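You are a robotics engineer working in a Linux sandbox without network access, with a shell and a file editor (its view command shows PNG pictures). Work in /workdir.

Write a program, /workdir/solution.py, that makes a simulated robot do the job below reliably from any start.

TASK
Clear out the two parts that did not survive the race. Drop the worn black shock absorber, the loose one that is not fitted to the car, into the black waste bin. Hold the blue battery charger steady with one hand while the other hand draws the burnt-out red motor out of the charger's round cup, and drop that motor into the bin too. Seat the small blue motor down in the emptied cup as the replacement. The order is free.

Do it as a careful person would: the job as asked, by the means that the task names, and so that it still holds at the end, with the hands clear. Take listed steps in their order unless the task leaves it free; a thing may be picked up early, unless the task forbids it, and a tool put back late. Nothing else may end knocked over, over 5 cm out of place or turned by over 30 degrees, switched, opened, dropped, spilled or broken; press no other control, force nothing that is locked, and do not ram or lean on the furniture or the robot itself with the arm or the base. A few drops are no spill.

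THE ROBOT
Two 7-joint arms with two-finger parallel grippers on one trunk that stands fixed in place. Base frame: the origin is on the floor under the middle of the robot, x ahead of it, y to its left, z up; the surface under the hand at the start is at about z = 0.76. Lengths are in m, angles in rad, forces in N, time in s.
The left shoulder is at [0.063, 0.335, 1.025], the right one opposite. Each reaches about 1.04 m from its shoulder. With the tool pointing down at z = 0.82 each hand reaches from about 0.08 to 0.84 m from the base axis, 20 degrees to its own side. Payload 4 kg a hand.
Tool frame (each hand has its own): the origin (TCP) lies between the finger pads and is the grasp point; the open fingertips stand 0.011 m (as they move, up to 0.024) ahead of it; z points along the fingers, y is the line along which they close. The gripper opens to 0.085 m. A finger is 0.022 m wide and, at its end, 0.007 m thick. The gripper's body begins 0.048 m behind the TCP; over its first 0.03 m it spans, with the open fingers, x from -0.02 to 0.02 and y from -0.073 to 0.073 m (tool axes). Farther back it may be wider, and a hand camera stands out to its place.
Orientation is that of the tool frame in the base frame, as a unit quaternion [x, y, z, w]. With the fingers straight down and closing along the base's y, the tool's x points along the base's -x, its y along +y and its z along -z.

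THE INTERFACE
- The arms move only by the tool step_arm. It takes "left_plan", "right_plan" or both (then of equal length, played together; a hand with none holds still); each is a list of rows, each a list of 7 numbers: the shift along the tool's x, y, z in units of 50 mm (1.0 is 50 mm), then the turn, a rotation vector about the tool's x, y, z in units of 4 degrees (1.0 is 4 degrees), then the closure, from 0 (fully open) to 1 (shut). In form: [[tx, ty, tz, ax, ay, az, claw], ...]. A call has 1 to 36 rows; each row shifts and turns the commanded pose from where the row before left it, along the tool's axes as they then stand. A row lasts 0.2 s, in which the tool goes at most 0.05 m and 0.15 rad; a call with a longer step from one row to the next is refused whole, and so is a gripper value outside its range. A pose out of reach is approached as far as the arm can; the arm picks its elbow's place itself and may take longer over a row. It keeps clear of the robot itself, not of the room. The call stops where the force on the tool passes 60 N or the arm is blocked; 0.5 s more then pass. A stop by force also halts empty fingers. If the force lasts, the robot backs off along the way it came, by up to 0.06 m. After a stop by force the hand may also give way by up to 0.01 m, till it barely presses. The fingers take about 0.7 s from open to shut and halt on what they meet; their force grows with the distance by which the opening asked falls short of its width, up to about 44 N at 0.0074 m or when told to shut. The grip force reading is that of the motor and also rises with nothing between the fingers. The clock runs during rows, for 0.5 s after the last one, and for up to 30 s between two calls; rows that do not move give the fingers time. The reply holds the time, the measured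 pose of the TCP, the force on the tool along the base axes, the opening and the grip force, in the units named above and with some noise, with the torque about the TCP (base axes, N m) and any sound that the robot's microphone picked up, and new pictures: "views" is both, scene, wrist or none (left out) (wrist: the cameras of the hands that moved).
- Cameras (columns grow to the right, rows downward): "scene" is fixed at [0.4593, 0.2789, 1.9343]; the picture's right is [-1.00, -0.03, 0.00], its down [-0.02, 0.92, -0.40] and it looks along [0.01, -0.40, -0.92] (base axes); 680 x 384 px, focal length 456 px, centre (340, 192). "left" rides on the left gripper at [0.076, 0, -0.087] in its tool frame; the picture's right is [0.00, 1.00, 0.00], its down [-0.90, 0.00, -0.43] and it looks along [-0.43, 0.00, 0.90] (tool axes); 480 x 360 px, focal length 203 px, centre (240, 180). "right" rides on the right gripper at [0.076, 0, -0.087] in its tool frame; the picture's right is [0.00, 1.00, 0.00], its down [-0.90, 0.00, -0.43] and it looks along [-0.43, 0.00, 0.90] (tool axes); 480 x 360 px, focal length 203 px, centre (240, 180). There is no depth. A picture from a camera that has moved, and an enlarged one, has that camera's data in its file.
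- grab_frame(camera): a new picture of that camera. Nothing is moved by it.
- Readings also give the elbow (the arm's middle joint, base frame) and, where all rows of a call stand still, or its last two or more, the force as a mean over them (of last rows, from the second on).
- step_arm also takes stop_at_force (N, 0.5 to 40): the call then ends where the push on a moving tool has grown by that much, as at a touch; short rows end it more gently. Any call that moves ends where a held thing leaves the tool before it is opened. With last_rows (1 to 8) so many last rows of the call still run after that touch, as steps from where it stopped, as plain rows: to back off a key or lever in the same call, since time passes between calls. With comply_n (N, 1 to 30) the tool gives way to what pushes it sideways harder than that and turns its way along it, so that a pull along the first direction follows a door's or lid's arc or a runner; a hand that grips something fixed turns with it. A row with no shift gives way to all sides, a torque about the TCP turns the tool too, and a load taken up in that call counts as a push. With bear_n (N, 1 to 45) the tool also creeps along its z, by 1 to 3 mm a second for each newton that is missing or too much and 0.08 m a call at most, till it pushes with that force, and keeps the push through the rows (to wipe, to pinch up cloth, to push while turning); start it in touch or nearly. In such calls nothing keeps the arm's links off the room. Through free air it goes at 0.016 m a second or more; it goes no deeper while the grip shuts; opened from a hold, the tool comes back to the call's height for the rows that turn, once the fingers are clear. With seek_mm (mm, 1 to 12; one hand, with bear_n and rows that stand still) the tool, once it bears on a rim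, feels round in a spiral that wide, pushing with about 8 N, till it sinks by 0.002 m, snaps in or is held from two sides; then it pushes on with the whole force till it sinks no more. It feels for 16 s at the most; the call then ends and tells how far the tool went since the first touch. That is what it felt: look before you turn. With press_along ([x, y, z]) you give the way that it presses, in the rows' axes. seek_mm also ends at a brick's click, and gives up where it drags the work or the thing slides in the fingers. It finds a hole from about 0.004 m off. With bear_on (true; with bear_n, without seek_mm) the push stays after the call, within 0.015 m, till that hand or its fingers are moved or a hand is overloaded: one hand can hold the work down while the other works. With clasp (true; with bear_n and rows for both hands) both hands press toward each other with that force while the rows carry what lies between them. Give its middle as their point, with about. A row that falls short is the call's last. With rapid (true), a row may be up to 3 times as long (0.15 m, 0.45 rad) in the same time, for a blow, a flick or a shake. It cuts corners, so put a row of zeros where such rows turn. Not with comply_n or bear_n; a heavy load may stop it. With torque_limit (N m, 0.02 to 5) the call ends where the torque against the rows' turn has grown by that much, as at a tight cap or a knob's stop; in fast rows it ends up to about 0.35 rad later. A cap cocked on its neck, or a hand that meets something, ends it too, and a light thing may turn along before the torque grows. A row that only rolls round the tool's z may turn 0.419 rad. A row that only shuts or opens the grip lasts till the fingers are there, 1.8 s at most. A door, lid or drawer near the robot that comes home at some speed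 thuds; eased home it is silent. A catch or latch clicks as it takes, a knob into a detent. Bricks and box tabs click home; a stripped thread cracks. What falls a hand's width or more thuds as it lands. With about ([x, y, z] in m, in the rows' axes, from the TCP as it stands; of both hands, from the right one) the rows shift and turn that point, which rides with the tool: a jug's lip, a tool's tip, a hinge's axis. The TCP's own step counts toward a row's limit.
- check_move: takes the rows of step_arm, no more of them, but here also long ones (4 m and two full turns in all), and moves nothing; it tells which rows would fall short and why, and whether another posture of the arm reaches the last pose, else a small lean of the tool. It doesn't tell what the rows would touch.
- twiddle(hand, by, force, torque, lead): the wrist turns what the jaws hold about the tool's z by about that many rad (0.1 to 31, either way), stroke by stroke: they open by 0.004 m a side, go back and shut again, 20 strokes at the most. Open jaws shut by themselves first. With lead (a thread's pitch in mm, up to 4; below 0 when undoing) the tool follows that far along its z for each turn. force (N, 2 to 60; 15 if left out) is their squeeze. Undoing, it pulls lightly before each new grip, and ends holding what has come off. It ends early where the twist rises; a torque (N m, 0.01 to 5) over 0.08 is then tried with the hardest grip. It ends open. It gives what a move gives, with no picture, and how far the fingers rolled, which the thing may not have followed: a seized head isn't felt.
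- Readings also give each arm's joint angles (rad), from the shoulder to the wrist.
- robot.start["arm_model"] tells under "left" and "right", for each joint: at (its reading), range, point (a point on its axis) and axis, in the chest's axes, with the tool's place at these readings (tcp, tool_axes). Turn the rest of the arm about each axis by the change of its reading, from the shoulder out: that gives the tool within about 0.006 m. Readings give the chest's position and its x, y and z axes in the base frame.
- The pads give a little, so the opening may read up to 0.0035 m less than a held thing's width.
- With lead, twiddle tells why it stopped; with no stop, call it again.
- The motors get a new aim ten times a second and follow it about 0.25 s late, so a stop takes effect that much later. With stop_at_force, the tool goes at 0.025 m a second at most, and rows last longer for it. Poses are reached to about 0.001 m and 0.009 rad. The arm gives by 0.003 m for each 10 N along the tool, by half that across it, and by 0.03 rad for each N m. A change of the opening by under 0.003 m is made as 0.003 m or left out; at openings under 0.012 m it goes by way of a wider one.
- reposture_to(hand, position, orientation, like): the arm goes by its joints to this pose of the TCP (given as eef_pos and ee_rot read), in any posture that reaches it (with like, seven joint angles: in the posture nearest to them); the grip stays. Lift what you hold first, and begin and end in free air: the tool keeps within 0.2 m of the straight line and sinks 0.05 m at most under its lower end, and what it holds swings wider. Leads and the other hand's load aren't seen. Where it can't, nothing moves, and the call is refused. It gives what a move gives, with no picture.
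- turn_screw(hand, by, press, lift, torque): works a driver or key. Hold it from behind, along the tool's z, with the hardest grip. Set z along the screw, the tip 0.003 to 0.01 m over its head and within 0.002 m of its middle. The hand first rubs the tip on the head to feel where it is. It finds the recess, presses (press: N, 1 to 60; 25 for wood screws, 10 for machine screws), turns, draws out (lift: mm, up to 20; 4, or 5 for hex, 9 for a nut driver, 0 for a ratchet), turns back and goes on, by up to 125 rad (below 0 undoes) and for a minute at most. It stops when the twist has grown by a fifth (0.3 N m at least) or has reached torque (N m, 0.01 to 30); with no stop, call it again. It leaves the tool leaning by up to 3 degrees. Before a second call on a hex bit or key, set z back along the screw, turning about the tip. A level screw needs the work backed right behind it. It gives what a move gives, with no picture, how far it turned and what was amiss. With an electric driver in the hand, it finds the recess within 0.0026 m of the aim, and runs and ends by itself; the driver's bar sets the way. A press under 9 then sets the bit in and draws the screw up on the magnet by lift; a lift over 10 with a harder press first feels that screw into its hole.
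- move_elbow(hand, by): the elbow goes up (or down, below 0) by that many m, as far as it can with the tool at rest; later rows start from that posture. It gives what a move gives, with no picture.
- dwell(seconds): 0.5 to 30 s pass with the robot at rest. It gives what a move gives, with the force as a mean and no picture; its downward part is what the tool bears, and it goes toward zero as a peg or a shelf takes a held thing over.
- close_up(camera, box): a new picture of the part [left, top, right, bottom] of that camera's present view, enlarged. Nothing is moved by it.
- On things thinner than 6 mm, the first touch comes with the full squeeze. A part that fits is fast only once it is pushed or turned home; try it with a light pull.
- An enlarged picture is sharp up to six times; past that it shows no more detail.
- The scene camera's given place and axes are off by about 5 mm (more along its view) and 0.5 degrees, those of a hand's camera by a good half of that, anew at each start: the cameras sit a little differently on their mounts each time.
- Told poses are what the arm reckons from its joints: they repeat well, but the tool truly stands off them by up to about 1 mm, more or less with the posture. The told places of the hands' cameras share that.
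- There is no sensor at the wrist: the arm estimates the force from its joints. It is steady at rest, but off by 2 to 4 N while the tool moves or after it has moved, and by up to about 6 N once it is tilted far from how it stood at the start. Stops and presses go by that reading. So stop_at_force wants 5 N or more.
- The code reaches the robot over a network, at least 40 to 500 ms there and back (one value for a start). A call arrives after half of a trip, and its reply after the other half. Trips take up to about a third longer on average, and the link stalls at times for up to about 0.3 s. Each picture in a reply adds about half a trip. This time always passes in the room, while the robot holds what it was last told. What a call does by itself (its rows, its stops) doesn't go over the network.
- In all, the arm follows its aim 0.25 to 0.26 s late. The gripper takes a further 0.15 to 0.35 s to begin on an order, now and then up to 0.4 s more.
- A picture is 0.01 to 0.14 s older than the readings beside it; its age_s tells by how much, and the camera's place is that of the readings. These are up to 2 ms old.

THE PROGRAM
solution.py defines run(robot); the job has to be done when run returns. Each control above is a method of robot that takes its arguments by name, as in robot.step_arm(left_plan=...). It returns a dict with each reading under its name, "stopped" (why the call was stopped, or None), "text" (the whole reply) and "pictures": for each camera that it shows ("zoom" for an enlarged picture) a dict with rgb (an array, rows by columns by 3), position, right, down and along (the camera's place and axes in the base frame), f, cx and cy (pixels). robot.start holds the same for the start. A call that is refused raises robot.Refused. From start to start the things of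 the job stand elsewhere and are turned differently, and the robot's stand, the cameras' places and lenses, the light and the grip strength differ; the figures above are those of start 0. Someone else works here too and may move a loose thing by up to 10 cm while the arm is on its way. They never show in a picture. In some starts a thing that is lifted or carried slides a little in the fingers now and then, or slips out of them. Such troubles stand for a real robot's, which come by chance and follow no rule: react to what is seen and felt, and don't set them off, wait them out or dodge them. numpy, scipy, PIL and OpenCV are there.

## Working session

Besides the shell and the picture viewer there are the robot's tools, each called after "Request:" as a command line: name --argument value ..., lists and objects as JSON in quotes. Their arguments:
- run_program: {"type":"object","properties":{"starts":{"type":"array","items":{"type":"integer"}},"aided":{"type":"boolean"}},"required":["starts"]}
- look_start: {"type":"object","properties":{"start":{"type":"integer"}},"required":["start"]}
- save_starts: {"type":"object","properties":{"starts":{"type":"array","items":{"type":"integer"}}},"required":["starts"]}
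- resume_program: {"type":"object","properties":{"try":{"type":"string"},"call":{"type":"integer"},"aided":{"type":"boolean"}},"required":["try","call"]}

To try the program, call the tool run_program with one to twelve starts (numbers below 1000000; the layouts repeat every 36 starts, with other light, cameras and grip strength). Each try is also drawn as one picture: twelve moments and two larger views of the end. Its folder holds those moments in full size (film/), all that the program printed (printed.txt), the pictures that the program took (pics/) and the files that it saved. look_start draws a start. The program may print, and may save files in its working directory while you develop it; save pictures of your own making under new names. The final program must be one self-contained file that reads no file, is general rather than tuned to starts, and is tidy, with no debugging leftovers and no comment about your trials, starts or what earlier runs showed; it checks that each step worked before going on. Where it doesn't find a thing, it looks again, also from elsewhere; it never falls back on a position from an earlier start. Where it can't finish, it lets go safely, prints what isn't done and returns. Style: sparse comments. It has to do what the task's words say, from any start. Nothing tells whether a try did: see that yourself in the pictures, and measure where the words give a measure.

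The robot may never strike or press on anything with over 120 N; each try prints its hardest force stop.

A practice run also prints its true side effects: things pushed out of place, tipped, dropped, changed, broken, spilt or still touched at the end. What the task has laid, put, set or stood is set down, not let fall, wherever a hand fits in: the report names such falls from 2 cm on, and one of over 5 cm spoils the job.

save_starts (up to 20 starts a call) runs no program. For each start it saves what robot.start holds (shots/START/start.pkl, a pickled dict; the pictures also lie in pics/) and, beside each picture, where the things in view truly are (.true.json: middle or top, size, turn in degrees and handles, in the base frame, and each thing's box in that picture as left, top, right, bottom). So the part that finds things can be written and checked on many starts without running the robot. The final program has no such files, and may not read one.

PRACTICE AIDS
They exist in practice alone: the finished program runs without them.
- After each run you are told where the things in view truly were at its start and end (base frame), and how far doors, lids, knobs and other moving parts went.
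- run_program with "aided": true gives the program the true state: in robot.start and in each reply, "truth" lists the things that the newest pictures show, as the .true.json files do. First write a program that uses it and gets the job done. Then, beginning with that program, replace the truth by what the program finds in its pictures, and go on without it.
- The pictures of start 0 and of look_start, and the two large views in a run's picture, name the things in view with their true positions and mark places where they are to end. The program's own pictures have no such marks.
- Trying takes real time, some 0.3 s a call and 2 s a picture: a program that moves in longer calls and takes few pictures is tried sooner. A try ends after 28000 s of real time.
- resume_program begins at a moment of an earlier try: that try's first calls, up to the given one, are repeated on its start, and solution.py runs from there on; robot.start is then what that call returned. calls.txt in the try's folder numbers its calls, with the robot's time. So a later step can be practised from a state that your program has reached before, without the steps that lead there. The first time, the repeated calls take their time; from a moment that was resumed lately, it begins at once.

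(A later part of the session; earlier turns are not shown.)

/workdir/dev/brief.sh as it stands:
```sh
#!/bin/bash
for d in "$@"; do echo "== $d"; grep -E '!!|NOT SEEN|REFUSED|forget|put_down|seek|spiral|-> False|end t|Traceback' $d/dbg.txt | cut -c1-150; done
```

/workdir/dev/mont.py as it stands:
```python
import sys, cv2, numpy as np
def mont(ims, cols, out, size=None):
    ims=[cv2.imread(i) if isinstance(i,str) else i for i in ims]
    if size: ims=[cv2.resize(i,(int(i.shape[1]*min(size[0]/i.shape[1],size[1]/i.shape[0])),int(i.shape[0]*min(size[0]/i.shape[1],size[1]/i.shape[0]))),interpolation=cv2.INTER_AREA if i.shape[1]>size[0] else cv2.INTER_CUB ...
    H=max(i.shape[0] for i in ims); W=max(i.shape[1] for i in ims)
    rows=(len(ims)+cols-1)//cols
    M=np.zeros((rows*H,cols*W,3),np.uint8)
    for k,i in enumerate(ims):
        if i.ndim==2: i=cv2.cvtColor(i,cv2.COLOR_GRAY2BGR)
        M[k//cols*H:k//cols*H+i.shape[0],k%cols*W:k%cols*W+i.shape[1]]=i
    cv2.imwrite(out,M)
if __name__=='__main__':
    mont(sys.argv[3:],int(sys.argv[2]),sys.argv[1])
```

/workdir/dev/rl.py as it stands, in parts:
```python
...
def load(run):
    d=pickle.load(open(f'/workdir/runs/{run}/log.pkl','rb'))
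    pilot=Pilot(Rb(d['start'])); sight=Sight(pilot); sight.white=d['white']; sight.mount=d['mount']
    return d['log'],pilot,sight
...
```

Request:
run_program --starts '[139,140,141,142,143,144,145,146,149,151,171,173]' --aided true

```text
start 139: the program ran to its end; ended at 172 s after 96 calls; force stops 0; side effects: none; picture: runs/033_start139/film.png
truly, at the start (base frame, m): shock absorber middle [0.834, -0.078, 0.781], turned -90.0 degrees; waste bin middle [0.324, -0.195, 0.895], turned 140.0 degrees; battery charger middle [0.519, 0.089, 0.79], turned -16.0 degrees; electric motor middle [0.566, 0.053, 0.829], turned -16.0 degrees; electric motor middle [0.792, 0.198, 0.8], turned 63.0 degrees; charger motor cup top [0.566, 0.053, 0.802], turned -16.0 degrees; charger mode dial middle [0.461, 0.049, 0.81], turned to 0.0 degrees (shut 0.0, open 120.0)
truly, at the end (base frame, m): waste bin middle [0.324, -0.196, 0.895], turned 140.0 degrees; battery charger middle [0.519, 0.089, 0.79], turned -16.0 degrees; electric motor middle [0.565, 0.053, 0.829], turned 64.0 degrees; charger motor cup top [0.566, 0.053, 0.802], turned -16.0 degrees; spray bottle trigger middle [0.835, -0.522, 0.985], turned to -0.0 degrees (shut 0.0, open 20.0); oil bottle cap middle [0.755, -0.53, 0.863], turned -90.0 degrees; motor shaft middle [0.565, 0.053, 0.836], turned to -0.0 degrees (shut 0.0, open 360.0); measuring cup middle [0.67, -0.525, 0.79], turned -90.0 degrees; charger start key middle [0.509, 0.035, 0.802], slid to -0.0 (shut 0.0, open 0.002); charger mode dial middle [0.461, 0.049, 0.81], turned to 0.0 degrees (shut 0.0, open 120.0); battery charger cord middle [0.694, 0.096, 0.789]; upper washers drawer middle [0.93, 0.319, 1.008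], slid to 0.0 (shut 0.0, open 0.125); shock oil bottle middle [0.755, -0.53, 0.814], turned -90.0 degrees; battery pack middle [0.575, -0.56, 0.771], turned -87.0 degrees; battery pack middle [0.505, -0.57, 0.771], turned -94.0 degrees; spray bottle middle [0.872, -0.522, 0.895], turned 0.0 degrees
truly, parts that move: charger mode dial turns from 0 (shut) to 120 (open) degrees: 0 at the start, 0 to 0 on the way, 0 at the end; lower washers drawer slides from 0 (shut) to 125 (open) mm: 0 at the start, 0 to 0 on the way, 0 at the end; upper washers drawer slides from 0 (shut) to 125 (open) mm: 0 at the start, 0 to 0 on the way, 0 at the end; upper bearings drawer slides from 0 (shut) to 125 (open) mm: 0 at the start, 0 to 0 on the way, 0 at the end; lower bearings drawer slides from 0 (shut) to 125 (open) mm: 0 at the start, 0 to 0 on the way, 0 at the end; motor shaft turns from 0 (shut) to 360 (open) degrees: 0 at the start, -0.1 to 0 on the way, -0 at the end; charger start key slides from 0 (shut) to 2 (open) mm: -0 at the start, -0 to -0 on the way, -0 at the end; front right car wheel turns from 0 (shut) to 360 (open) degrees: -0 at the start, -0 to -0 on the way, -0 at the end
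Done: the shock absorber and the red motor are in the bin, and the blue motor is in the cup.

start 140: the program ran to its end; ended at 196 s after 92 calls; force stops 0; side effects: none; picture: runs/033_start140/film.png
truly, at the start (base frame, m): shock absorber middle [0.834, -0.078, 0.781], turned -90.0 degrees; waste bin middle [0.345, -0.193, 0.895], turned -141.0 degrees; battery charger middle [0.483, 0.11, 0.79], turned -118.0 degrees; electric motor middle [0.438, 0.072, 0.829], turned -118.0 degrees; electric motor middle [0.902, 0.189, 0.8], turned -168.0 degrees; charger motor cup top [0.438, 0.072, 0.802], turned -118.0 degrees; charger mode dial middle [0.456, 0.175, 0.81], turned to 0.0 degrees (shut 0.0, open 120.0); charger start key middle [0.432, 0.131, 0.802], slid to -0.0 (shut 0.0, open 0.002)
truly, at the end (base frame, m): shock absorber middle [0.288, -0.181, 0.772], turned 56.0 degrees; waste bin middle [0.345, -0.194, 0.895], turned -141.0 degrees; battery charger middle [0.483, 0.11, 0.79], turned -118.0 degrees; electric motor middle [0.348, -0.239, 0.782], turned -168.0 degrees; electric motor middle [0.439, 0.072, 0.829], turned -168.0 degrees; charger motor cup top [0.438, 0.072, 0.802], turned -118.0 degrees; motor shaft middle [0.439, 0.072, 0.836], turned to 0.0 degrees (shut 0.0, open 360.0); charger mode dial middle [0.457, 0.175, 0.81], turned to 0.0 degrees (shut 0.0, open 120.0); charger start key middle [0.432, 0.131, 0.802], slid to -0.0 (shut 0.0, open 0.002); upper washers drawer middle [0.93, 0.319, 1.008], slid to 0.0 (shut 0.0, open 0.125)
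truly, parts that move: charger mode dial turns from 0 (shut) to 120 (open) degrees: 0 at the start, 0 to 0 on the way, 0 at the end; charger start key slides from 0 (shut) to 2 (open) mm: -0 at the start, -0 to -0 on the way, -0 at the end; motor shaft turns from 0 (shut) to 360 (open) degrees: 0 at the start, 0 to 0.6 on the way, 0 at the end; front right car wheel turns from 0 (shut) to 360 (open) degrees: -0 at the start, -0 to -0 on the way, -0 at the end; motor shaft turns from 0 (shut) to 360 (open) degrees: 0 at the start, 0 to 0 on the way, 0 at the end; motor shaft turns from 0 (shut) to 360 (open) degrees: 0 at the start, 0 to 0 on the way, 0 at the end; front suspension arm turns from 0 (shut) to 6 (open) degrees: -0 at the start, -0 to -0 on the way, -0 at the end; front suspension arm turns from 0 (shut) to 6 (open) degrees: -0 at the start, -0 to -0 on the way, -0 at the end
Done: the shock absorber and the red motor are in the bin, and the blue motor is in the cup.

start 141: the program ran to its end; ended at 190 s after 104 calls; force stops 0; side effects: none; picture: runs/033_start141/film.png
truly, at the start (base frame, m): shock absorber middle [0.834, -0.028, 0.781], turned -90.0 degrees; waste bin middle [0.314, -0.182, 0.895], turned 78.0 degrees; battery charger middle [0.532, 0.23, 0.79], turned -179.0 degrees; electric motor middle [0.477, 0.251, 0.829], turned -179.0 degrees; electric motor middle [0.775, 0.134, 0.8], turned -98.0 degrees; charger motor cup top [0.477, 0.251, 0.802], turned -179.0 degrees
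truly, at the end (base frame, m): shock absorber middle [0.278, -0.143, 0.772], turned 136.0 degrees; waste bin middle [0.314, -0.181, 0.895], turned 78.0 degrees; battery charger middle [0.532, 0.23, 0.79], turned -179.0 degrees; electric motor middle [0.314, -0.117, 0.792], turned -160.0 degrees; electric motor middle [0.477, 0.251, 0.829], turned -144.0 degrees; charger motor cup top [0.477, 0.251, 0.802], turned -179.0 degrees; spray bottle trigger middle [0.835, -0.472, 0.985], turned to -0.0 degrees (shut 0.0, open 20.0); oil bottle cap middle [0.755, -0.48, 0.863], turned -90.0 degrees; measuring cup middle [0.67, -0.475, 0.79], turned -90.0 degrees; battery pack middle [0.575, -0.51, 0.771], turned -87.0 degrees; shock oil bottle middle [0.755, -0.48, 0.814], turned -90.0 degrees; battery pack middle [0.505, -0.52, 0.771], turned -94.0 degrees
truly, parts that move: charger mode dial turns from 0 (shut) to 120 (open) degrees: 0 at the start, 0 to 0 on the way, 0 at the end; charger start key slides from 0 (shut) to 2 (open) mm: -0 at the start, -0 to -0 on the way, -0 at the end; front right car wheel turns from 0 (shut) to 360 (open) degrees: -0 at the start, -0 to -0 on the way, -0 at the end; right steering hub turns from -18 (shut) to 18 (open) degrees: -0 at the start, -0 to -0 on the way, -0 at the end; motor shaft turns from 0 (shut) to 360 (open) degrees: 0 at the start, 0 to 0.5 on the way, 0 at the end; motor shaft turns from 0 (shut) to 360 (open) degrees: 0 at the start, 0 to 0 on the way, 0 at the end; motor shaft turns from 0 (shut) to 360 (open) degrees: 0 at the start, 0 to 0 on the way, 0 at the end; front suspension arm turns from 0 (shut) to 6 (open) degrees: -0 at the start, -0 to -0 on the way, -0 at the end
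Done: the shock absorber and the red motor are in the bin, and the blue motor is in the cup.

start 142: the program ran to its end; ended at 167 s after 94 calls; force stops 0; side effects: none; picture: runs/033_start142/film.png
truly, at the start (base frame, m): shock absorber middle [0.834, -0.078, 0.781], turned -90.0 degrees; waste bin middle [0.356, -0.283, 0.895], turned 163.0 degrees; battery charger middle [0.554, 0.081, 0.79], turned 148.0 degrees; electric motor middle [0.519, 0.128, 0.829], turned 148.0 degrees; electric motor middle [0.874, 0.122, 0.8], turned -179.0 degrees; charger motor cup top [0.519, 0.128, 0.802], turned 148.0 degrees
truly, at the end (base frame, m): shock absorber middle [0.376, -0.308, 0.772], turned -69.0 degrees; waste bin middle [0.356, -0.283, 0.895], turned 163.0 degrees; battery charger middle [0.554, 0.081, 0.79], turned 149.0 degrees; electric motor middle [0.329, -0.238, 0.782], turned -123.0 degrees; electric motor middle [0.518, 0.128, 0.829], turned -179.0 degrees; motor shaft middle [0.518, 0.128, 0.836], turned to -0.0 degrees (shut 0.0, open 360.0); charger mode dial middle [0.621, 0.103, 0.81], turned to 0.0 degrees (shut 0.0, open 120.0); charger start key middle [0.579, 0.13, 0.802], slid to -0.0 (shut 0.0, open 0.002); upper washers drawer middle [0.93, 0.319, 1.008], slid to 0.0 (shut 0.0, open 0.125)
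truly, parts that move: charger mode dial turns from 0 (shut) to 120 (open) degrees: 0 at the start, 0 to 0 on the way, 0 at the end; motor shaft turns from 0 (shut) to 360 (open) degrees: -0 at the start, -0 to -0 on the way, -0 at the end; front right car wheel turns from 0 (shut) to 360 (open) degrees: -0 at the start, -0 to -0 on the way, -0 at the end; motor shaft turns from 0 (shut) to 360 (open) degrees: -0 at the start, -0 to -0 on the way, -0 at the end; motor shaft turns from 0 (shut) to 360 (open) degrees: -0 at the start, -0 to -0 on the way, -0 at the end; charger start key slides from 0 (shut) to 2 (open) mm: -0 at the start, -0 to -0 on the way, -0 at the end; front suspension arm turns from 0 (shut) to 6 (open) degrees: -0 at the start, -0 to -0 on the way, -0 at the end; front suspension arm turns from 0 (shut) to 6 (open) degrees: -0 at the start, -0 to -0 on the way, -0 at the end
Done: the shock absorber and the red motor are in the bin, and the blue motor is in the cup.

start 143: the program ran to its end; ended at 204 s after 100 calls; force stops 0; side effects: connector was pushed out of place; picture: runs/033_start143/film.png
truly, at the start (base frame, m): shock absorber middle [0.934, -0.078, 0.781], turned -90.0 degrees; waste bin middle [0.466, -0.209, 0.895], turned -72.0 degrees; battery charger middle [0.665, 0.076, 0.79], turned 8.0 degrees; electric motor middle [0.723, 0.062, 0.829], turned 8.0 degrees; electric motor middle [0.998, 0.159, 0.8], turned -22.0 degrees; charger motor cup top [0.723, 0.061, 0.802], turned 8.0 degrees
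truly, at the end (base frame, m): shock absorber middle [0.445, -0.202, 0.771], turned -34.0 degrees; waste bin middle [0.466, -0.211, 0.895], turned -72.0 degrees; battery charger middle [0.665, 0.076, 0.79], turned 8.0 degrees; electric motor middle [0.508, -0.264, 0.782], turned -45.0 degrees; electric motor middle [0.722, 0.061, 0.829], turned -23.0 degrees; motor shaft middle [0.722, 0.061, 0.836], turned to -0.0 degrees (shut 0.0, open 360.0); charger mode dial middle [0.628, 0.016, 0.81], turned to 0.0 degrees (shut 0.0, open 120.0); charger start key middle [0.677, 0.022, 0.802], slid to -0.0 (shut 0.0, open 0.002)
truly, parts that move: charger start key slides from 0 (shut) to 2 (open) mm: -0 at the start, -0 to -0 on the way, -0 at the end; motor shaft turns from 0 (shut) to 360 (open) degrees: -0 at the start, -0 to 3 on the way, -0 at the end; motor shaft turns from 0 (shut) to 360 (open) degrees: -0 at the start, -0 to -0 on the way, -0 at the end; motor shaft turns from 0 (shut) to 360 (open) degrees: 0 at the start, 0 to 0 on the way, 0 at the end; charger mode dial turns from 0 (shut) to 120 (open) degrees: 0 at the start, 0 to 0 on the way, 0 at the end; front right car wheel turns from 0 (shut) to 360 (open) degrees: -0 at the start, -0 to -0 on the way, -0 at the end; front suspension arm turns from 0 (shut) to 6 (open) degrees: -0 at the start, -0 to -0 on the way, -0 at the end; front suspension arm turns from 0 (shut) to 6 (open) degrees: -0 at the start, -0 to -0 on the way, -0 at the end
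Done: the shock absorber and the red motor are in the bin, and the blue motor is in the cup.

start 144: the program ran to its end; ended at 168 s after 97 calls; force stops 0; side effects: none; picture: runs/033_start144/film.png
truly, at the start (base frame, m): shock absorber middle [0.834, -0.078, 0.781], turned -90.0 degrees; waste bin middle [0.415, -0.238, 0.895], turned -76.0 degrees; battery charger middle [0.609, 0.106, 0.79], turned -174.0 degrees; electric motor middle [0.552, 0.121, 0.829], turned -174.0 degrees; electric motor middle [0.864, 0.167, 0.8], turned -70.0 degrees; charger motor cup top [0.552, 0.121, 0.802], turned -174.0 degrees
truly, at the end (base frame, m): shock absorber middle [0.402, -0.302, 0.772], turned 81.0 degrees; waste bin middle [0.415, -0.238, 0.895], turned -76.0 degrees; battery charger middle [0.609, 0.106, 0.79], turned -174.0 degrees; electric motor middle [0.397, -0.186, 0.782], turned -164.0 degrees; electric motor middle [0.552, 0.122, 0.829], turned -84.0 degrees; charger motor cup top [0.552, 0.121, 0.802], turned -174.0 degrees; motor shaft middle [0.552, 0.122, 0.836], turned to 0.0 degrees (shut 0.0, open 360.0); charger mode dial middle [0.648, 0.165, 0.81], turned to 0.0 degrees (shut 0.0, open 120.0); charger start key middle [0.598, 0.16, 0.802], slid to -0.0 (shut 0.0, open 0.002); front right car wheel middle [0.656, -0.177, 0.793], turned to -0.0 degrees (shut 0.0, open 360.0); front suspension arm middle [0.651, -0.212, 0.782], turned to -0.0 degrees (shut 0.0, open 6.0); upper washers drawer middle [0.93, 0.319, 1.008], slid to 0.0 (shut 0.0, open 0.125); battery charger cord middle [0.539, -0.021, 0.789]; charger plug middle [0.626, -0.013, 0.781], turned -89.0 degrees; front suspension arm middle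 [0.645, -0.291, 0.782], turned to -0.0 degrees (shut 0.0, open 6.0); front left car wheel middle [0.644, -0.326, 0.793], turned to -0.0 degrees (shut 0.0, open 360.0)
truly, parts that move: charger mode dial turns from 0 (shut) to 120 (open) degrees: 0 at the start, 0 to 0 on the way, 0 at the end; charger start key slides from 0 (shut) to 2 (open) mm: -0 at the start, -0 to -0 on the way, -0 at the end; motor shaft turns from 0 (shut) to 360 (open) degrees: -0 at the start, -0 to -0 on the way, 0 at the end; upper washers drawer slides from 0 (shut) to 125 (open) mm: 0 at the start, 0 to 0 on the way, 0 at the end; upper wheel nuts drawer slides from 0 (shut) to 125 (open) mm: 0 at the start, 0 to 0 on the way, 0 at the end; motor shaft turns from 0 (shut) to 360 (open) degrees: -0 at the start, -0 to -0 on the way, -0 at the end; motor shaft turns from 0 (shut) to 360 (open) degrees: -0 at the start, -0 to -0 on the way, -0 at the end; front right car wheel turns from 0 (shut) to 360 (open) degrees: -0 at the start, -0 to -0 on the way, -0 at the end
Done: the shock absorber and the red motor are in the bin, and the blue motor is in the cup.

start 145: the program ran to its end; ended at 180 s after 100 calls; force stops 0; side effects: none; picture: runs/033_start145/film.png
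truly, at the start (base frame, m): shock absorber middle [0.834, -0.078, 0.781], turned -90.0 degrees; waste bin middle [0.324, -0.133, 0.895], turned 13.0 degrees; battery charger middle [0.605, 0.164, 0.79], turned 3.0 degrees; electric motor middle [0.661, 0.145, 0.829], turned 3.0 degrees; electric motor middle [0.796, 0.13, 0.8], turned 3.0 degrees; charger motor cup top [0.661, 0.145, 0.802], turned 3.0 degrees
truly, at the end (base frame, m): shock absorber middle [0.261, -0.151, 0.771], turned -78.0 degrees; waste bin middle [0.324, -0.134, 0.895], turned 13.0 degrees; battery charger middle [0.605, 0.164, 0.79], turned 3.0 degrees; electric motor middle [0.326, -0.187, 0.782], turned -11.0 degrees; electric motor middle [0.661, 0.144, 0.829], turned 4.0 degrees; charger motor cup top [0.661, 0.145, 0.802], turned 3.0 degrees; upper washers drawer middle [0.93, 0.319, 1.008], slid to 0.0 (shut 0.0, open 0.125); upper wheel nuts drawer middle [0.93, 0.416, 1.008], slid to 0.0 (shut 0.0, open 0.125); drive pins drawer middle [0.93, 0.513, 1.008], slid to 0.0 (shut 0.0, open 0.125); lower washers drawer middle [0.93, 0.319, 0.935], slid to 0.0 (shut 0.0, open 0.125); battery charger cord middle [0.692, 0.221, 0.81]; motor shaft middle [0.661, 0.144, 0.836], turned to 0.0 degrees (shut 0.0, open 360.0); front right car wheel middle [0.656, -0.177, 0.793], turned to -0.0 degrees (shut 0.0, open 360.0); lower wheel nuts drawer middle [0.93, 0.416, 0.935], slid to 0.0 (shut 0.0, open 0.125); front suspension arm middle [0.651, -0.212, 0.782], turned to -0.0 degrees (shut 0.0, open 6.0); sponge middle [0.59, 0.38, 0.776]
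truly, parts that move: charger start key slides from 0 (shut) to 2 (open) mm: -0 at the start, -0 to -0 on the way, -0 at the end; lower washers drawer slides from 0 (shut) to 125 (open) mm: 0 at the start, 0 to 0 on the way, 0 at the end; upper washers drawer slides from 0 (shut) to 125 (open) mm: 0 at the start, 0 to 0 on the way, 0 at the end; upper bearings drawer slides from 0 (shut) to 125 (open) mm: 0 at the start, 0 to 0 on the way, 0 at the end; lower bearings drawer slides from 0 (shut) to 125 (open) mm: 0 at the start, 0 to 0 on the way, 0 at the end; motor shaft turns from 0 (shut) to 360 (open) degrees: 0 at the start, -0.4 to 0 on the way, 0 at the end; motor shaft turns from 0 (shut) to 360 (open) degrees: 0 at the start, 0 to 0 on the way, 0 at the end; motor shaft turns from 0 (shut) to 360 (open) degrees: 0 at the start, 0 to 0 on the way, -0 at the end
Done: the shock absorber and the red motor are in the bin, and the blue motor is in the cup.

start 146: the program ran to its end; ended at 158 s after 90 calls; force stops 0; side effects: none; picture: runs/033_start146/film.png
truly, at the start (base frame, m): shock absorber middle [0.834, -0.028, 0.781], turned -90.0 degrees; waste bin middle [0.317, -0.235, 0.895], turned -164.0 degrees; battery charger middle [0.464, 0.124, 0.79], turned -157.0 degrees; electric motor middle [0.405, 0.123, 0.829], turned -157.0 degrees; electric motor middle [0.877, 0.17, 0.8], turned -43.0 degrees; charger motor cup top [0.405, 0.123, 0.802], turned -157.0 degrees
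truly, at the end (base frame, m): waste bin middle [0.317, -0.236, 0.895], turned -164.0 degrees; battery charger middle [0.464, 0.124, 0.79], turned -157.0 degrees; electric motor middle [0.405, 0.122, 0.829], turned -127.0 degrees; charger motor cup top [0.405, 0.122, 0.802], turned -157.0 degrees; spray bottle trigger middle [0.835, -0.472, 0.985], turned to -0.0 degrees (shut 0.0, open 20.0); oil bottle cap middle [0.755, -0.48, 0.863], turned -90.0 degrees; charger mode dial middle [0.484, 0.191, 0.81], turned to 0.0 degrees (shut 0.0, open 120.0); motor shaft middle [0.405, 0.122, 0.836], turned to 0.0 degrees (shut 0.0, open 360.0); measuring cup middle [0.67, -0.475, 0.79], turned -90.0 degrees; charger start key middle [0.438, 0.172, 0.802], slid to -0.0 (shut 0.0, open 0.002); battery pack middle [0.575, -0.51, 0.771], turned -87.0 degrees; shock oil bottle middle [0.755, -0.48, 0.814], turned -90.0 degrees; battery pack middle [0.505, -0.52, 0.771], turned -94.0 degrees
truly, parts that move: motor shaft turns from 0 (shut) to 360 (open) degrees: -0 at the start, -0 to 0.1 on the way, 0 at the end; charger mode dial turns from 0 (shut) to 120 (open) degrees: 0 at the start, 0 to 0 on the way, 0 at the end; charger start key slides from 0 (shut) to 2 (open) mm: -0 at the start, -0 to -0 on the way, -0 at the end; front right car wheel turns from 0 (shut) to 360 (open) degrees: -0 at the start, -0 to -0 on the way, -0 at the end; front suspension arm turns from 0 (shut) to 6 (open) degrees: -0 at the start, -0 to -0 on the way, -0 at the end; motor shaft turns from 0 (shut) to 360 (open) degrees: 0 at the start, 0 to 0 on the way, 0 at the end; motor shaft turns from 0 (shut) to 360 (open) degrees: -0 at the start, -0 to -0 on the way, -0 at the end; right steering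 hub turns from -18 (shut) to 18 (open) degrees: -0 at the start, -0 to -0 on the way, -0 at the end
Done: the shock absorber and the red motor are in the bin, and the blue motor is in the cup.

start 149: the program ran to its end; ended at 186 s after 101 calls; force stops 0; side effects: none; picture: runs/033_start149/film.png
truly, at the start (base frame, m): shock absorber middle [0.834, -0.178, 0.781], turned -90.0 degrees; waste bin middle [0.324, -0.306, 0.895], turned 156.0 degrees; battery charger middle [0.601, -0.013, 0.79], turned 131.0 degrees; electric motor middle [0.582, 0.043, 0.829], turned 131.0 degrees; electric motor middle [0.961, 0.116, 0.8], turned 144.0 degrees; charger motor cup top [0.582, 0.043, 0.802], turned 131.0 degrees
truly, at the end (base frame, m): shock absorber middle [0.253, -0.305, 0.771], turned -67.0 degrees; waste bin middle [0.324, -0.305, 0.895], turned 156.0 degrees; battery charger middle [0.601, -0.013, 0.79], turned 131.0 degrees; electric motor middle [0.31, -0.249, 0.782], turned -162.0 degrees; electric motor middle [0.58, 0.042, 0.829], turned 149.0 degrees; charger motor cup top [0.581, 0.043, 0.802], turned 131.0 degrees; motor shaft middle [0.58, 0.042, 0.836], turned to 0.0 degrees (shut 0.0, open 360.0); upper washers drawer middle [0.93, 0.219, 1.008], slid to 0.0 (shut 0.0, open 0.125); charger start key middle [0.639, 0.027, 0.802], slid to -0.0 (shut 0.0, open 0.002); charger mode dial middle [0.671, -0.012, 0.81], turned to 0.0 degrees (shut 0.0, open 120.0); upper wheel nuts drawer middle [0.93, 0.316, 1.008], slid to 0.0 (shut 0.0, open 0.125); lower washers drawer middle [0.93, 0.219, 0.935], slid to 0.0 (shut 0.0, open 0.125); sponge middle [0.59, 0.28, 0.776]
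truly, parts that move: charger mode dial turns from 0 (shut) to 120 (open) degrees: 0 at the start, 0 to 0 on the way, 0 at the end; charger start key slides from 0 (shut) to 2 (open) mm: -0 at the start, -0 to -0 on the way, -0 at the end; motor shaft turns from 0 (shut) to 360 (open) degrees: -0 at the start, -1 to -0 on the way, 0 at the end; front right car wheel turns from 0 (shut) to 360 (open) degrees: -0 at the start, -0 to -0 on the way, -0 at the end; right steering hub turns from -18 (shut) to 18 (open) degrees: -0 at the start, -0 to -0 on the way, -0 at the end; front suspension arm turns from 0 (shut) to 6 (open) degrees: -0 at the start, -0 to -0 on the way, -0 at the end; front left car wheel turns from 0 (shut) to 360 (open) degrees: -0 at the start, -0 to -0 on the way, -0 at the end; left steering hub turns from -18 (shut) to 18 (open) degrees: -0 at the start, -0 to -0 on the way, -0 at the end
Done: the shock absorber and the red motor are in the bin, and the blue motor is in the cup.

start 151: the program ran to its end; ended at 239 s after 147 calls; force stops 0; side effects: none; picture: runs/033_start151/film.png
truly, at the start (base frame, m): shock absorber middle [0.884, -0.028, 0.781], turned -90.0 degrees; waste bin middle [0.442, -0.132, 0.895], turned 141.0 degrees; battery charger middle [0.669, 0.129, 0.79], turned 179.0 degrees; electric motor middle [0.614, 0.151, 0.829], turned 179.0 degrees; electric motor middle [0.902, 0.224, 0.8], turned 92.0 degrees; charger motor cup top [0.614, 0.151, 0.802], turned 179.0 degrees
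truly, at the end (base frame, m): shock absorber middle [0.431, -0.198, 0.771], turned 53.0 degrees; waste bin middle [0.442, -0.132, 0.895], turned 141.0 degrees; battery charger middle [0.669, 0.129, 0.79], turned 179.0 degrees; electric motor middle [0.393, -0.113, 0.782], turned -122.0 degrees; electric motor middle [0.615, 0.151, 0.829], turned 97.0 degrees; motor shaft middle [0.615, 0.151, 0.836], turned to 0.0 degrees (shut 0.0, open 360.0); charger start key middle [0.665, 0.184, 0.802], slid to -0.0 (shut 0.0, open 0.002); charger mode dial middle [0.715, 0.182, 0.81], turned to 0.0 degrees (shut 0.0, open 120.0); charger plug middle [0.632, -0.014, 0.781], turned -89.0 degrees; battery charger cord middle [0.561, 0.006, 0.78]
truly, parts that move: charger mode dial turns from 0 (shut) to 120 (open) degrees: 0 at the start, 0 to 0 on the way, 0 at the end; lower washers drawer slides from 0 (shut) to 125 (open) mm: 0 at the start, 0 to 0 on the way, 0 at the end; motor shaft turns from 0 (shut) to 360 (open) degrees: 0 at the start, -0.1 to 0 on the way, 0 at the end; motor shaft turns from 0 (shut) to 360 (open) degrees: 0 at the start, 0 to 0 on the way, 0 at the end; motor shaft turns from 0 (shut) to 360 (open) degrees: 0 at the start, 0 to 0 on the way, 0 at the end; front right car wheel turns from 0 (shut) to 360 (open) degrees: -0 at the start, -0 to -0 on the way, -0 at the end; right steering hub turns from -18 (shut) to 18 (open) degrees: -0 at the start, -0 to -0 on the way, -0 at the end; charger start key slides from 0 (shut) to 2 (open) mm: -0 at the start, -0 to -0 on the way, -0 at the end
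Done: the shock absorber and the red motor are in the bin, and the blue motor is in the cup.

start 171: the program ran to its end; ended at 283 s after 167 calls; force stops 0; side effects: none; picture: runs/033_start171/film.png
truly, at the start (base frame, m): shock absorber middle [0.884, -0.028, 0.781], turned -90.0 degrees; waste bin middle [0.431, -0.204, 0.895], turned -77.0 degrees; battery charger middle [0.701, 0.114, 0.79], turned 93.0 degrees; electric motor middle [0.719, 0.17, 0.829], turned 93.0 degrees; electric motor middle [0.992, 0.262, 0.8], turned 7.0 degrees; charger motor cup top [0.72, 0.17, 0.802], turned 93.0 degrees
truly, at the end (base frame, m): shock absorber middle [0.425, -0.208, 0.771], turned 173.0 degrees; waste bin middle [0.435, -0.213, 0.895], turned -76.0 degrees; battery charger middle [0.701, 0.114, 0.79], turned 93.0 degrees; electric motor middle [0.445, -0.273, 0.782], turned 47.0 degrees; electric motor middle [0.719, 0.169, 0.829], turned 55.0 degrees; charger motor cup top [0.72, 0.17, 0.802], turned 93.0 degrees; motor shaft middle [0.719, 0.169, 0.836], turned to -0.0 degrees (shut 0.0, open 360.0); battery charger cord middle [0.722, 0.13, 0.806]; charger mode dial middle [0.757, 0.072, 0.81], turned to 0.0 degrees (shut 0.0, open 120.0); charger start key middle [0.755, 0.122, 0.802], slid to -0.0 (shut 0.0, open 0.002)
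truly, parts that move: charger mode dial turns from 0 (shut) to 120 (open) degrees: 0 at the start, 0 to 0 on the way, 0 at the end; lower washers drawer slides from 0 (shut) to 125 (open) mm: 0 at the start, 0 to 0 on the way, 0 at the end; motor shaft turns from 0 (shut) to 360 (open) degrees: 0 at the start, 0 to 0 on the way, 0 at the end; charger start key slides from 0 (shut) to 2 (open) mm: -0 at the start, -0 to -0 on the way, -0 at the end; motor shaft turns from 0 (shut) to 360 (open) degrees: 0 at the start, 0 to 0 on the way, 0 at the end; front right car wheel turns from 0 (shut) to 360 (open) degrees: -0 at the start, -0 to -0 on the way, -0 at the end; right steering hub turns from -18 (shut) to 18 (open) degrees: -0 at the start, -0 to -0 on the way, -0 at the end; motor shaft turns from 0 (shut) to 360 (open) degrees: 0 at the start, 0 to 2.2 on the way, -0 at the end
Done: the shock absorber and the red motor are in the bin, and the blue motor is in the cup.

start 173: the program ran to its end; ended at 181 s after 96 calls; force stops 0; side effects: none; picture: runs/033_start173/film.png
truly, at the start (base frame, m): shock absorber middle [0.834, 0.322, 0.781], turned -90.0 degrees; waste bin middle [0.292, 0.123, 0.895], turned 23.0 degrees; battery charger middle [0.625, 0.47, 0.79], turned 159.0 degrees; electric motor middle [0.581, 0.51, 0.829], turned 159.0 degrees; electric motor middle [0.987, 0.623, 0.8], turned -31.0 degrees; charger motor cup top [0.581, 0.51, 0.802], turned 159.0 degrees
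truly, at the end (base frame, m): shock absorber middle [0.257, 0.108, 0.772], turned 175.0 degrees; waste bin middle [0.292, 0.122, 0.895], turned 22.0 degrees; battery charger middle [0.625, 0.468, 0.79], turned 158.0 degrees; electric motor middle [0.268, 0.06, 0.792], turned 139.0 degrees; electric motor middle [0.583, 0.51, 0.829], turned 31.0 degrees; charger motor cup top [0.582, 0.509, 0.802], turned 158.0 degrees; spray bottle trigger middle [0.835, -0.122, 0.985], turned to -0.0 degrees (shut 0.0, open 20.0); oil bottle cap middle [0.755, -0.13, 0.863], turned -90.0 degrees; measuring cup middle [0.67, -0.125, 0.79], turned -90.0 degrees; battery pack middle [0.575, -0.16, 0.771], turned -87.0 degrees; shock oil bottle middle [0.755, -0.13, 0.814], turned -90.0 degrees; battery pack middle [0.505, -0.17, 0.771], turned -94.0 degrees; spray bottle middle [0.872, -0.122, 0.895], turned 0.0 degrees
truly, parts that move: charger start key slides from 0 (shut) to 2 (open) mm: -0 at the start, -0 to -0 on the way, -0 at the end; charger mode dial turns from 0 (shut) to 120 (open) degrees: 0 at the start, 0 to 0 on the way, 0 at the end; front right car wheel turns from 0 (shut) to 360 (open) degrees: -0 at the start, -0 to -0 on the way, -0 at the end; right steering hub turns from -18 (shut) to 18 (open) degrees: -0 at the start, -0 to -0 on the way, -0 at the end; front suspension arm turns from 0 (shut) to 6 (open) degrees: -0 at the start, -0 to -0 on the way, -0 at the end; motor shaft turns from 0 (shut) to 360 (open) degrees: -0 at the start, -0.5 to -0 on the way, 0 at the end; rear right car wheel turns from 0 (shut) to 360 (open) degrees: -0 at the start, -0 to -0 on the way, -0 at the end; rear suspension arm turns from 0 (shut) to 6 (open) degrees: -0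 at the start, -0 to -0 on the way, -0 at the end
Done: the shock absorber and the red motor are in the bin, and the blue motor is in the cup.
```

```bash
cd /workdir; dev/brief.sh runs/033*; cat runs/033_start143/dbg.txt | cut -c1-190; ls runs/033_start143 runs/033_start143/film
```

```text
== runs/033_start139
 NOT SEEN blue pic4
end t 172.3 cpu 38
== runs/033_start140
end t 195.7 cpu 37
== runs/033_start141
   !! Upset the blue motor was moved
end t 189.8 cpu 51
== runs/033_start142
end t 166.9 cpu 39
== runs/033_start143
   NOT SEEN blue pic22
    forget blue pic22
end t 203.5 cpu 32
== runs/033_start144
end t 167.7 cpu 42
== runs/033_start145
 NOT SEEN blue pic4
    forget shock pic16
    NOT SEEN shock pic18
end t 179.7 cpu 38
== runs/033_start146
end t 157.6 cpu 36
== runs/033_start149
    forget shock pic15
end t 185.7 cpu 39
== runs/033_start151
  !! Upset the red motor slipped out of the fingers
    forget shock pic26
  !! Upset the blue motor slipped out of the fingers
end t 238.5 cpu 57
== runs/033_start171
   !! Upset the red motor slipped out of the fingers
   !! Upset the red motor slipped out of the fingers
    forget shock pic31
   !! Upset the blue motor slipped out of the fingers
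  -> False base [0.7181 0.1757 0.8539] F[-1.2 0.5 -3.6]
end t 282.9 cpu 55
== runs/033_start173
 NOT SEEN blue pic4
end t 180.8 cpu 35
orient  t=0
 lumps 3 [0.920 0.036 0.795] [0.936 0.036 0.795] cords 0
 -> bench [0.988 0.072 0.760] 0 [0.470 -0.215 0.760] yaw0 err[4.0 -6.0] true yaw-72 tilt0 [0.665 0.075 0.800] yaw9 err[0.0 -1.0] true yaw8 tilt0
search blue t=0
 look_down_on [0.938 0.022 0.793] t=0
  -> left
 = blue pic5 [0.999 0.158 0.800] ax[0.00 0.00 1.00] err[0.8 -1.2 0.0] true yaw-22 tilt0
 = shock pic5 [0.934 -0.078 0.781] ax[-0.12 -0.99 0.00] err[-0.3 0.5 0.0] true yaw-90 tilt0
 lumps 5 [0.920 0.040 0.795] [0.936 0.048 0.795] cords 40
= red pic5 [0.723 0.061 0.829] ax[0.00 0.00 1.00] err[-0.3 -0.6 0.0] true yaw8 tilt0
discard red t=14
 draw_red  t=14
  close_in charger t=14
   come_to l [0.602 0.133 0.827] az9 t5v w22 m5.8 t=14
   = charger pic7 [0.667 0.075 0.800] yaw8 err[2.3 -0.8] true yaw8 tilt0
   come_to l [0.605 0.134 0.827] az8 t5v w22 m5.9 t=28
  pinch l [0.605 0.134 0.827] az8 t5v w22 m5.9 t=31
   -> width 0.0041
  close_in red t=41
   come_to r [0.723 0.057 0.851] az70 t20 w60 m1.4 t=41
   = red pic11 [0.723 0.062 0.827] ax[0.00 0.00 1.00] err[1.0 -0.3 -2.0] true yaw8 tilt0
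   come_to r [0.722 0.058 0.849] az70 t20 w60 m1.6 t=51
  pinch r [0.722 0.058 0.849] az70 t20 w60 m1.6 t=54
   -> width 0.0355
 throw_away  t=69
  carry  t=69
   -> [0.470 -0.215 1.100] tilt 0
  = bin pic15 [0.465 -0.207 0.760] yaw0 err[-1.0 2.0] true yaw-72 tilt0
  lower_into_bin  t=76
   -> [0.485 -0.217 0.850]
discard shock t=88
 pick_up shock t=88
  close_in shock t=88
   come_to r [0.922 -0.085 0.800] az28 t40 w46 m-3.2 t=88
   = shock pic17 [0.935 -0.078 0.781] ax[-0.15 -0.99 0.00] err[1.0 0.3 0.0] true yaw-90 tilt0
   lumps 4 [0.924 0.036 0.795] [0.936 0.048 0.795] cords 59
   come_to r [0.924 -0.086 0.800] az31 t40 w46 m-2.6 t=98
  pinch r [0.924 -0.086 0.800] az31 t40 w46 m-2.6 t=101
   -> width 0.0159
 throw_away  t=111
  carry  t=111
   -> [0.465 -0.207 1.100] tilt 0
  = bin pic21 [0.468 -0.210 0.760] yaw0 err[2.0 1.0] true yaw-72 tilt0
  lower_into_bin  t=120
   -> [0.458 -0.220 0.950]
  # step_arm 124.5 ['heard: thud']
seat_blue  t=130
 pick_up blue t=130
  close_in blue t=130
   come_to l [0.991 0.159 0.819] az-10 t50 w60 m1.2 t=130
   NOT SEEN blue pic22
   search blue t=146
    forget blue pic22
    look_down_on [0.951 0.105 0.793] t=146
     -> left
    = blue pic25 [0.958 0.115 0.800] ax[0.00 0.00 1.00] err[1.7 -0.2 0.0] true yaw-28 tilt0
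    lumps 5 [0.920 0.040 0.795] [0.936 0.048 0.795] cords 59
   come_to l [0.952 0.118 0.820] az-30 t45 w60 m1.4 t=153
   = blue pic27 [0.958 0.115 0.800] ax[0.00 0.00 1.00] err[1.6 -0.4 0.0] true yaw-28 tilt0
   lumps 8 [0.920 0.032 0.795] [0.948 0.048 0.795] cords 65
   come_to l [0.951 0.118 0.820] az-30 t45 w60 m1.5 t=164
  pinch l [0.951 0.118 0.820] az-30 t45 w60 m1.5 t=169
   -> width 0.0355
 hover  t=180
  carry  t=180
   -> [0.718 0.064 0.909] tilt 45
 lower_into_cup  t=184
  in_hand  t=184
   -> pic31 moved [-2.2 -0.5 5.4] [0.726 0.060 0.885] ax[0.00 0.00 1.00] err[2.5 -0.8 -4.2] true yaw-23 tilt0
  -> True base [0.7252 0.0601 0.7967] F[0.5 -0.6 3.4]
 = blue pic32 [0.725 0.060 0.824] ax[-0.00 0.00 1.00] err[1.2 -0.8 -65.3] true yaw-23 tilt0
 = charger pic34 [0.666 0.075 0.800] yaw8 err[1.3 -0.8] true yaw8 tilt0
 = blue pic35 [0.725 0.060 0.827] ax[0.00 0.00 1.00] err[2.9 -1.0 -2.0] true yaw-23 tilt0
park left t=194
park right t=201
end t 203.5 cpu 32
runs/033_start143:
calls.txt
dbg.txt
film
film.png
log.pkl
pics
printed.txt
solution.py

runs/033_start143/film:
00_0s.png
01_14s.png
02_32s.png
03_43s.png
04_60s.png
05_76s.png
06_94s.png
07_112s.png
08_135s.png
09_147s.png
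10_180s.png
11_204s.png
```

View /workdir/runs/033_start143/film.png

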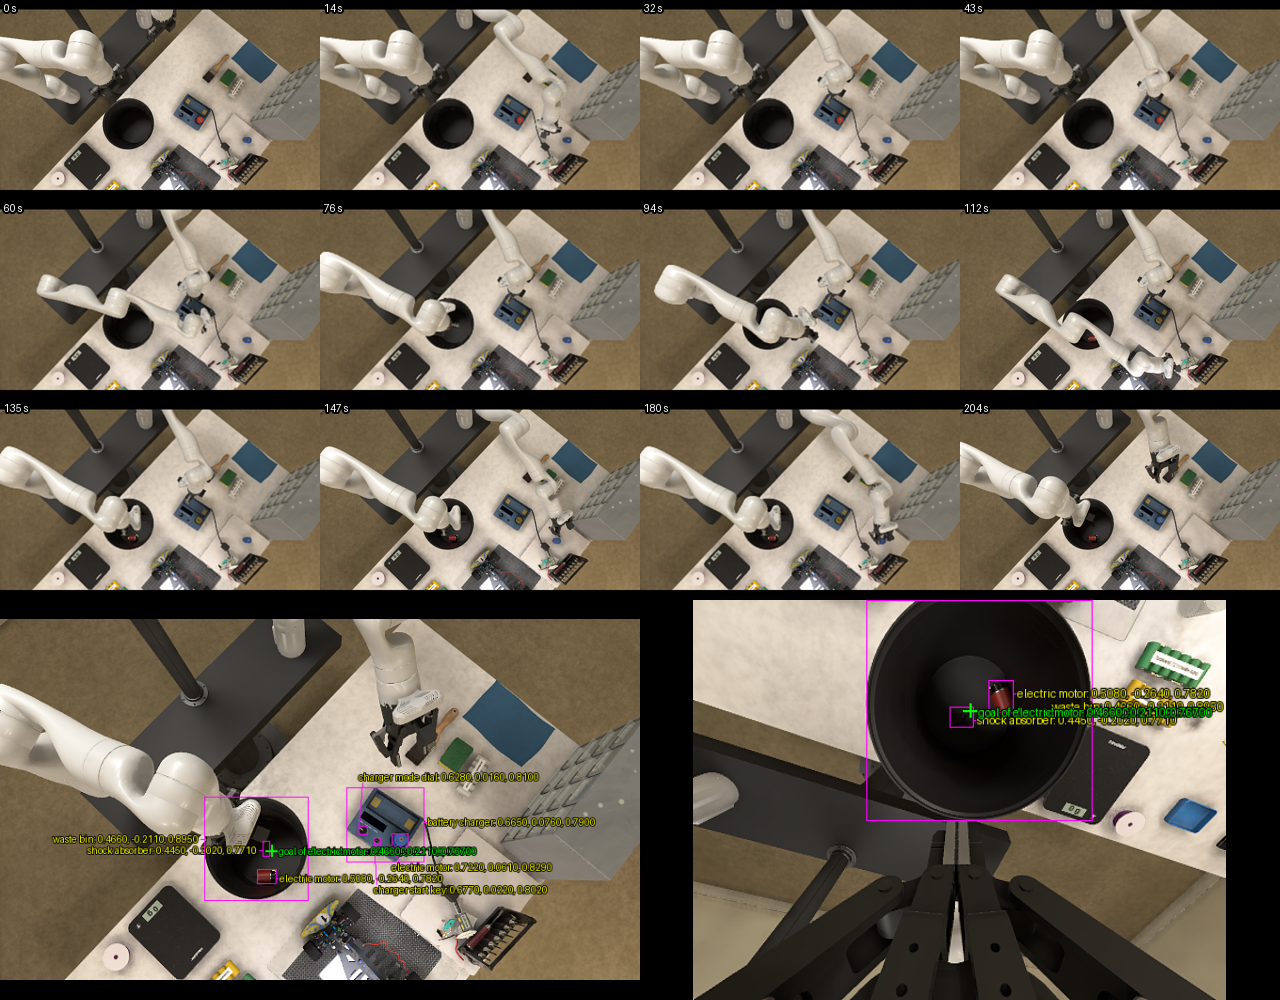

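```bash
cd /workdir; cat > dev/q19.py <<'EOF'
import sys,pickle,numpy as np
run=sys.argv[1]; names=sys.argv[2:]
d=pickle.load(open(f'/workdir/runs/{run}/log.pkl','rb'))
last={}
for l in d['log']:
    for t in l['truth'] or []:
        if 'centre' in t and any(n in t['name'] for n in names):
            key=t['name']; v=(tuple(np.round(t['centre'],3)),round(t.get('yaw',0)),round(t.get('tilt',0)))
            if v not in last.setdefault(key,set()):
                last[key].add(v); print(l['n'],round(l['state']['t']),l['cam'],key,*[np.round(x,3).tolist() if isinstance(x,tuple) else x for x in v], t.get('size'))
EOF
python dev/q19.py 033_start143 connector plug caliper spacer; python dev/rl.py 033_start143 5 17 22 25 27 29
```

```text
4 14 left charger plug [0.927, 0.047, 0.794] -90 9 [0.036, 0.04, 0.043]
4 14 left digital caliper [0.983, 0.013, 0.798] -89 24 [0.1, 0.126, 0.013]
4 14 left wheel hex spacer [0.968, -0.021, 0.776] -90 0 [0.009, 0.008, 0.005]
4 14 left wire connector [0.966, -0.046, 0.776] -90 0 [0.025, 0.014, 0.006]
20 111 scene wire connector [0.982, -0.054, 0.776] 2 0 [0.025, 0.014, 0.006]
20 111 scene digital caliper [0.983, 0.013, 0.797] -89 24 [0.1, 0.126, 0.013]
```

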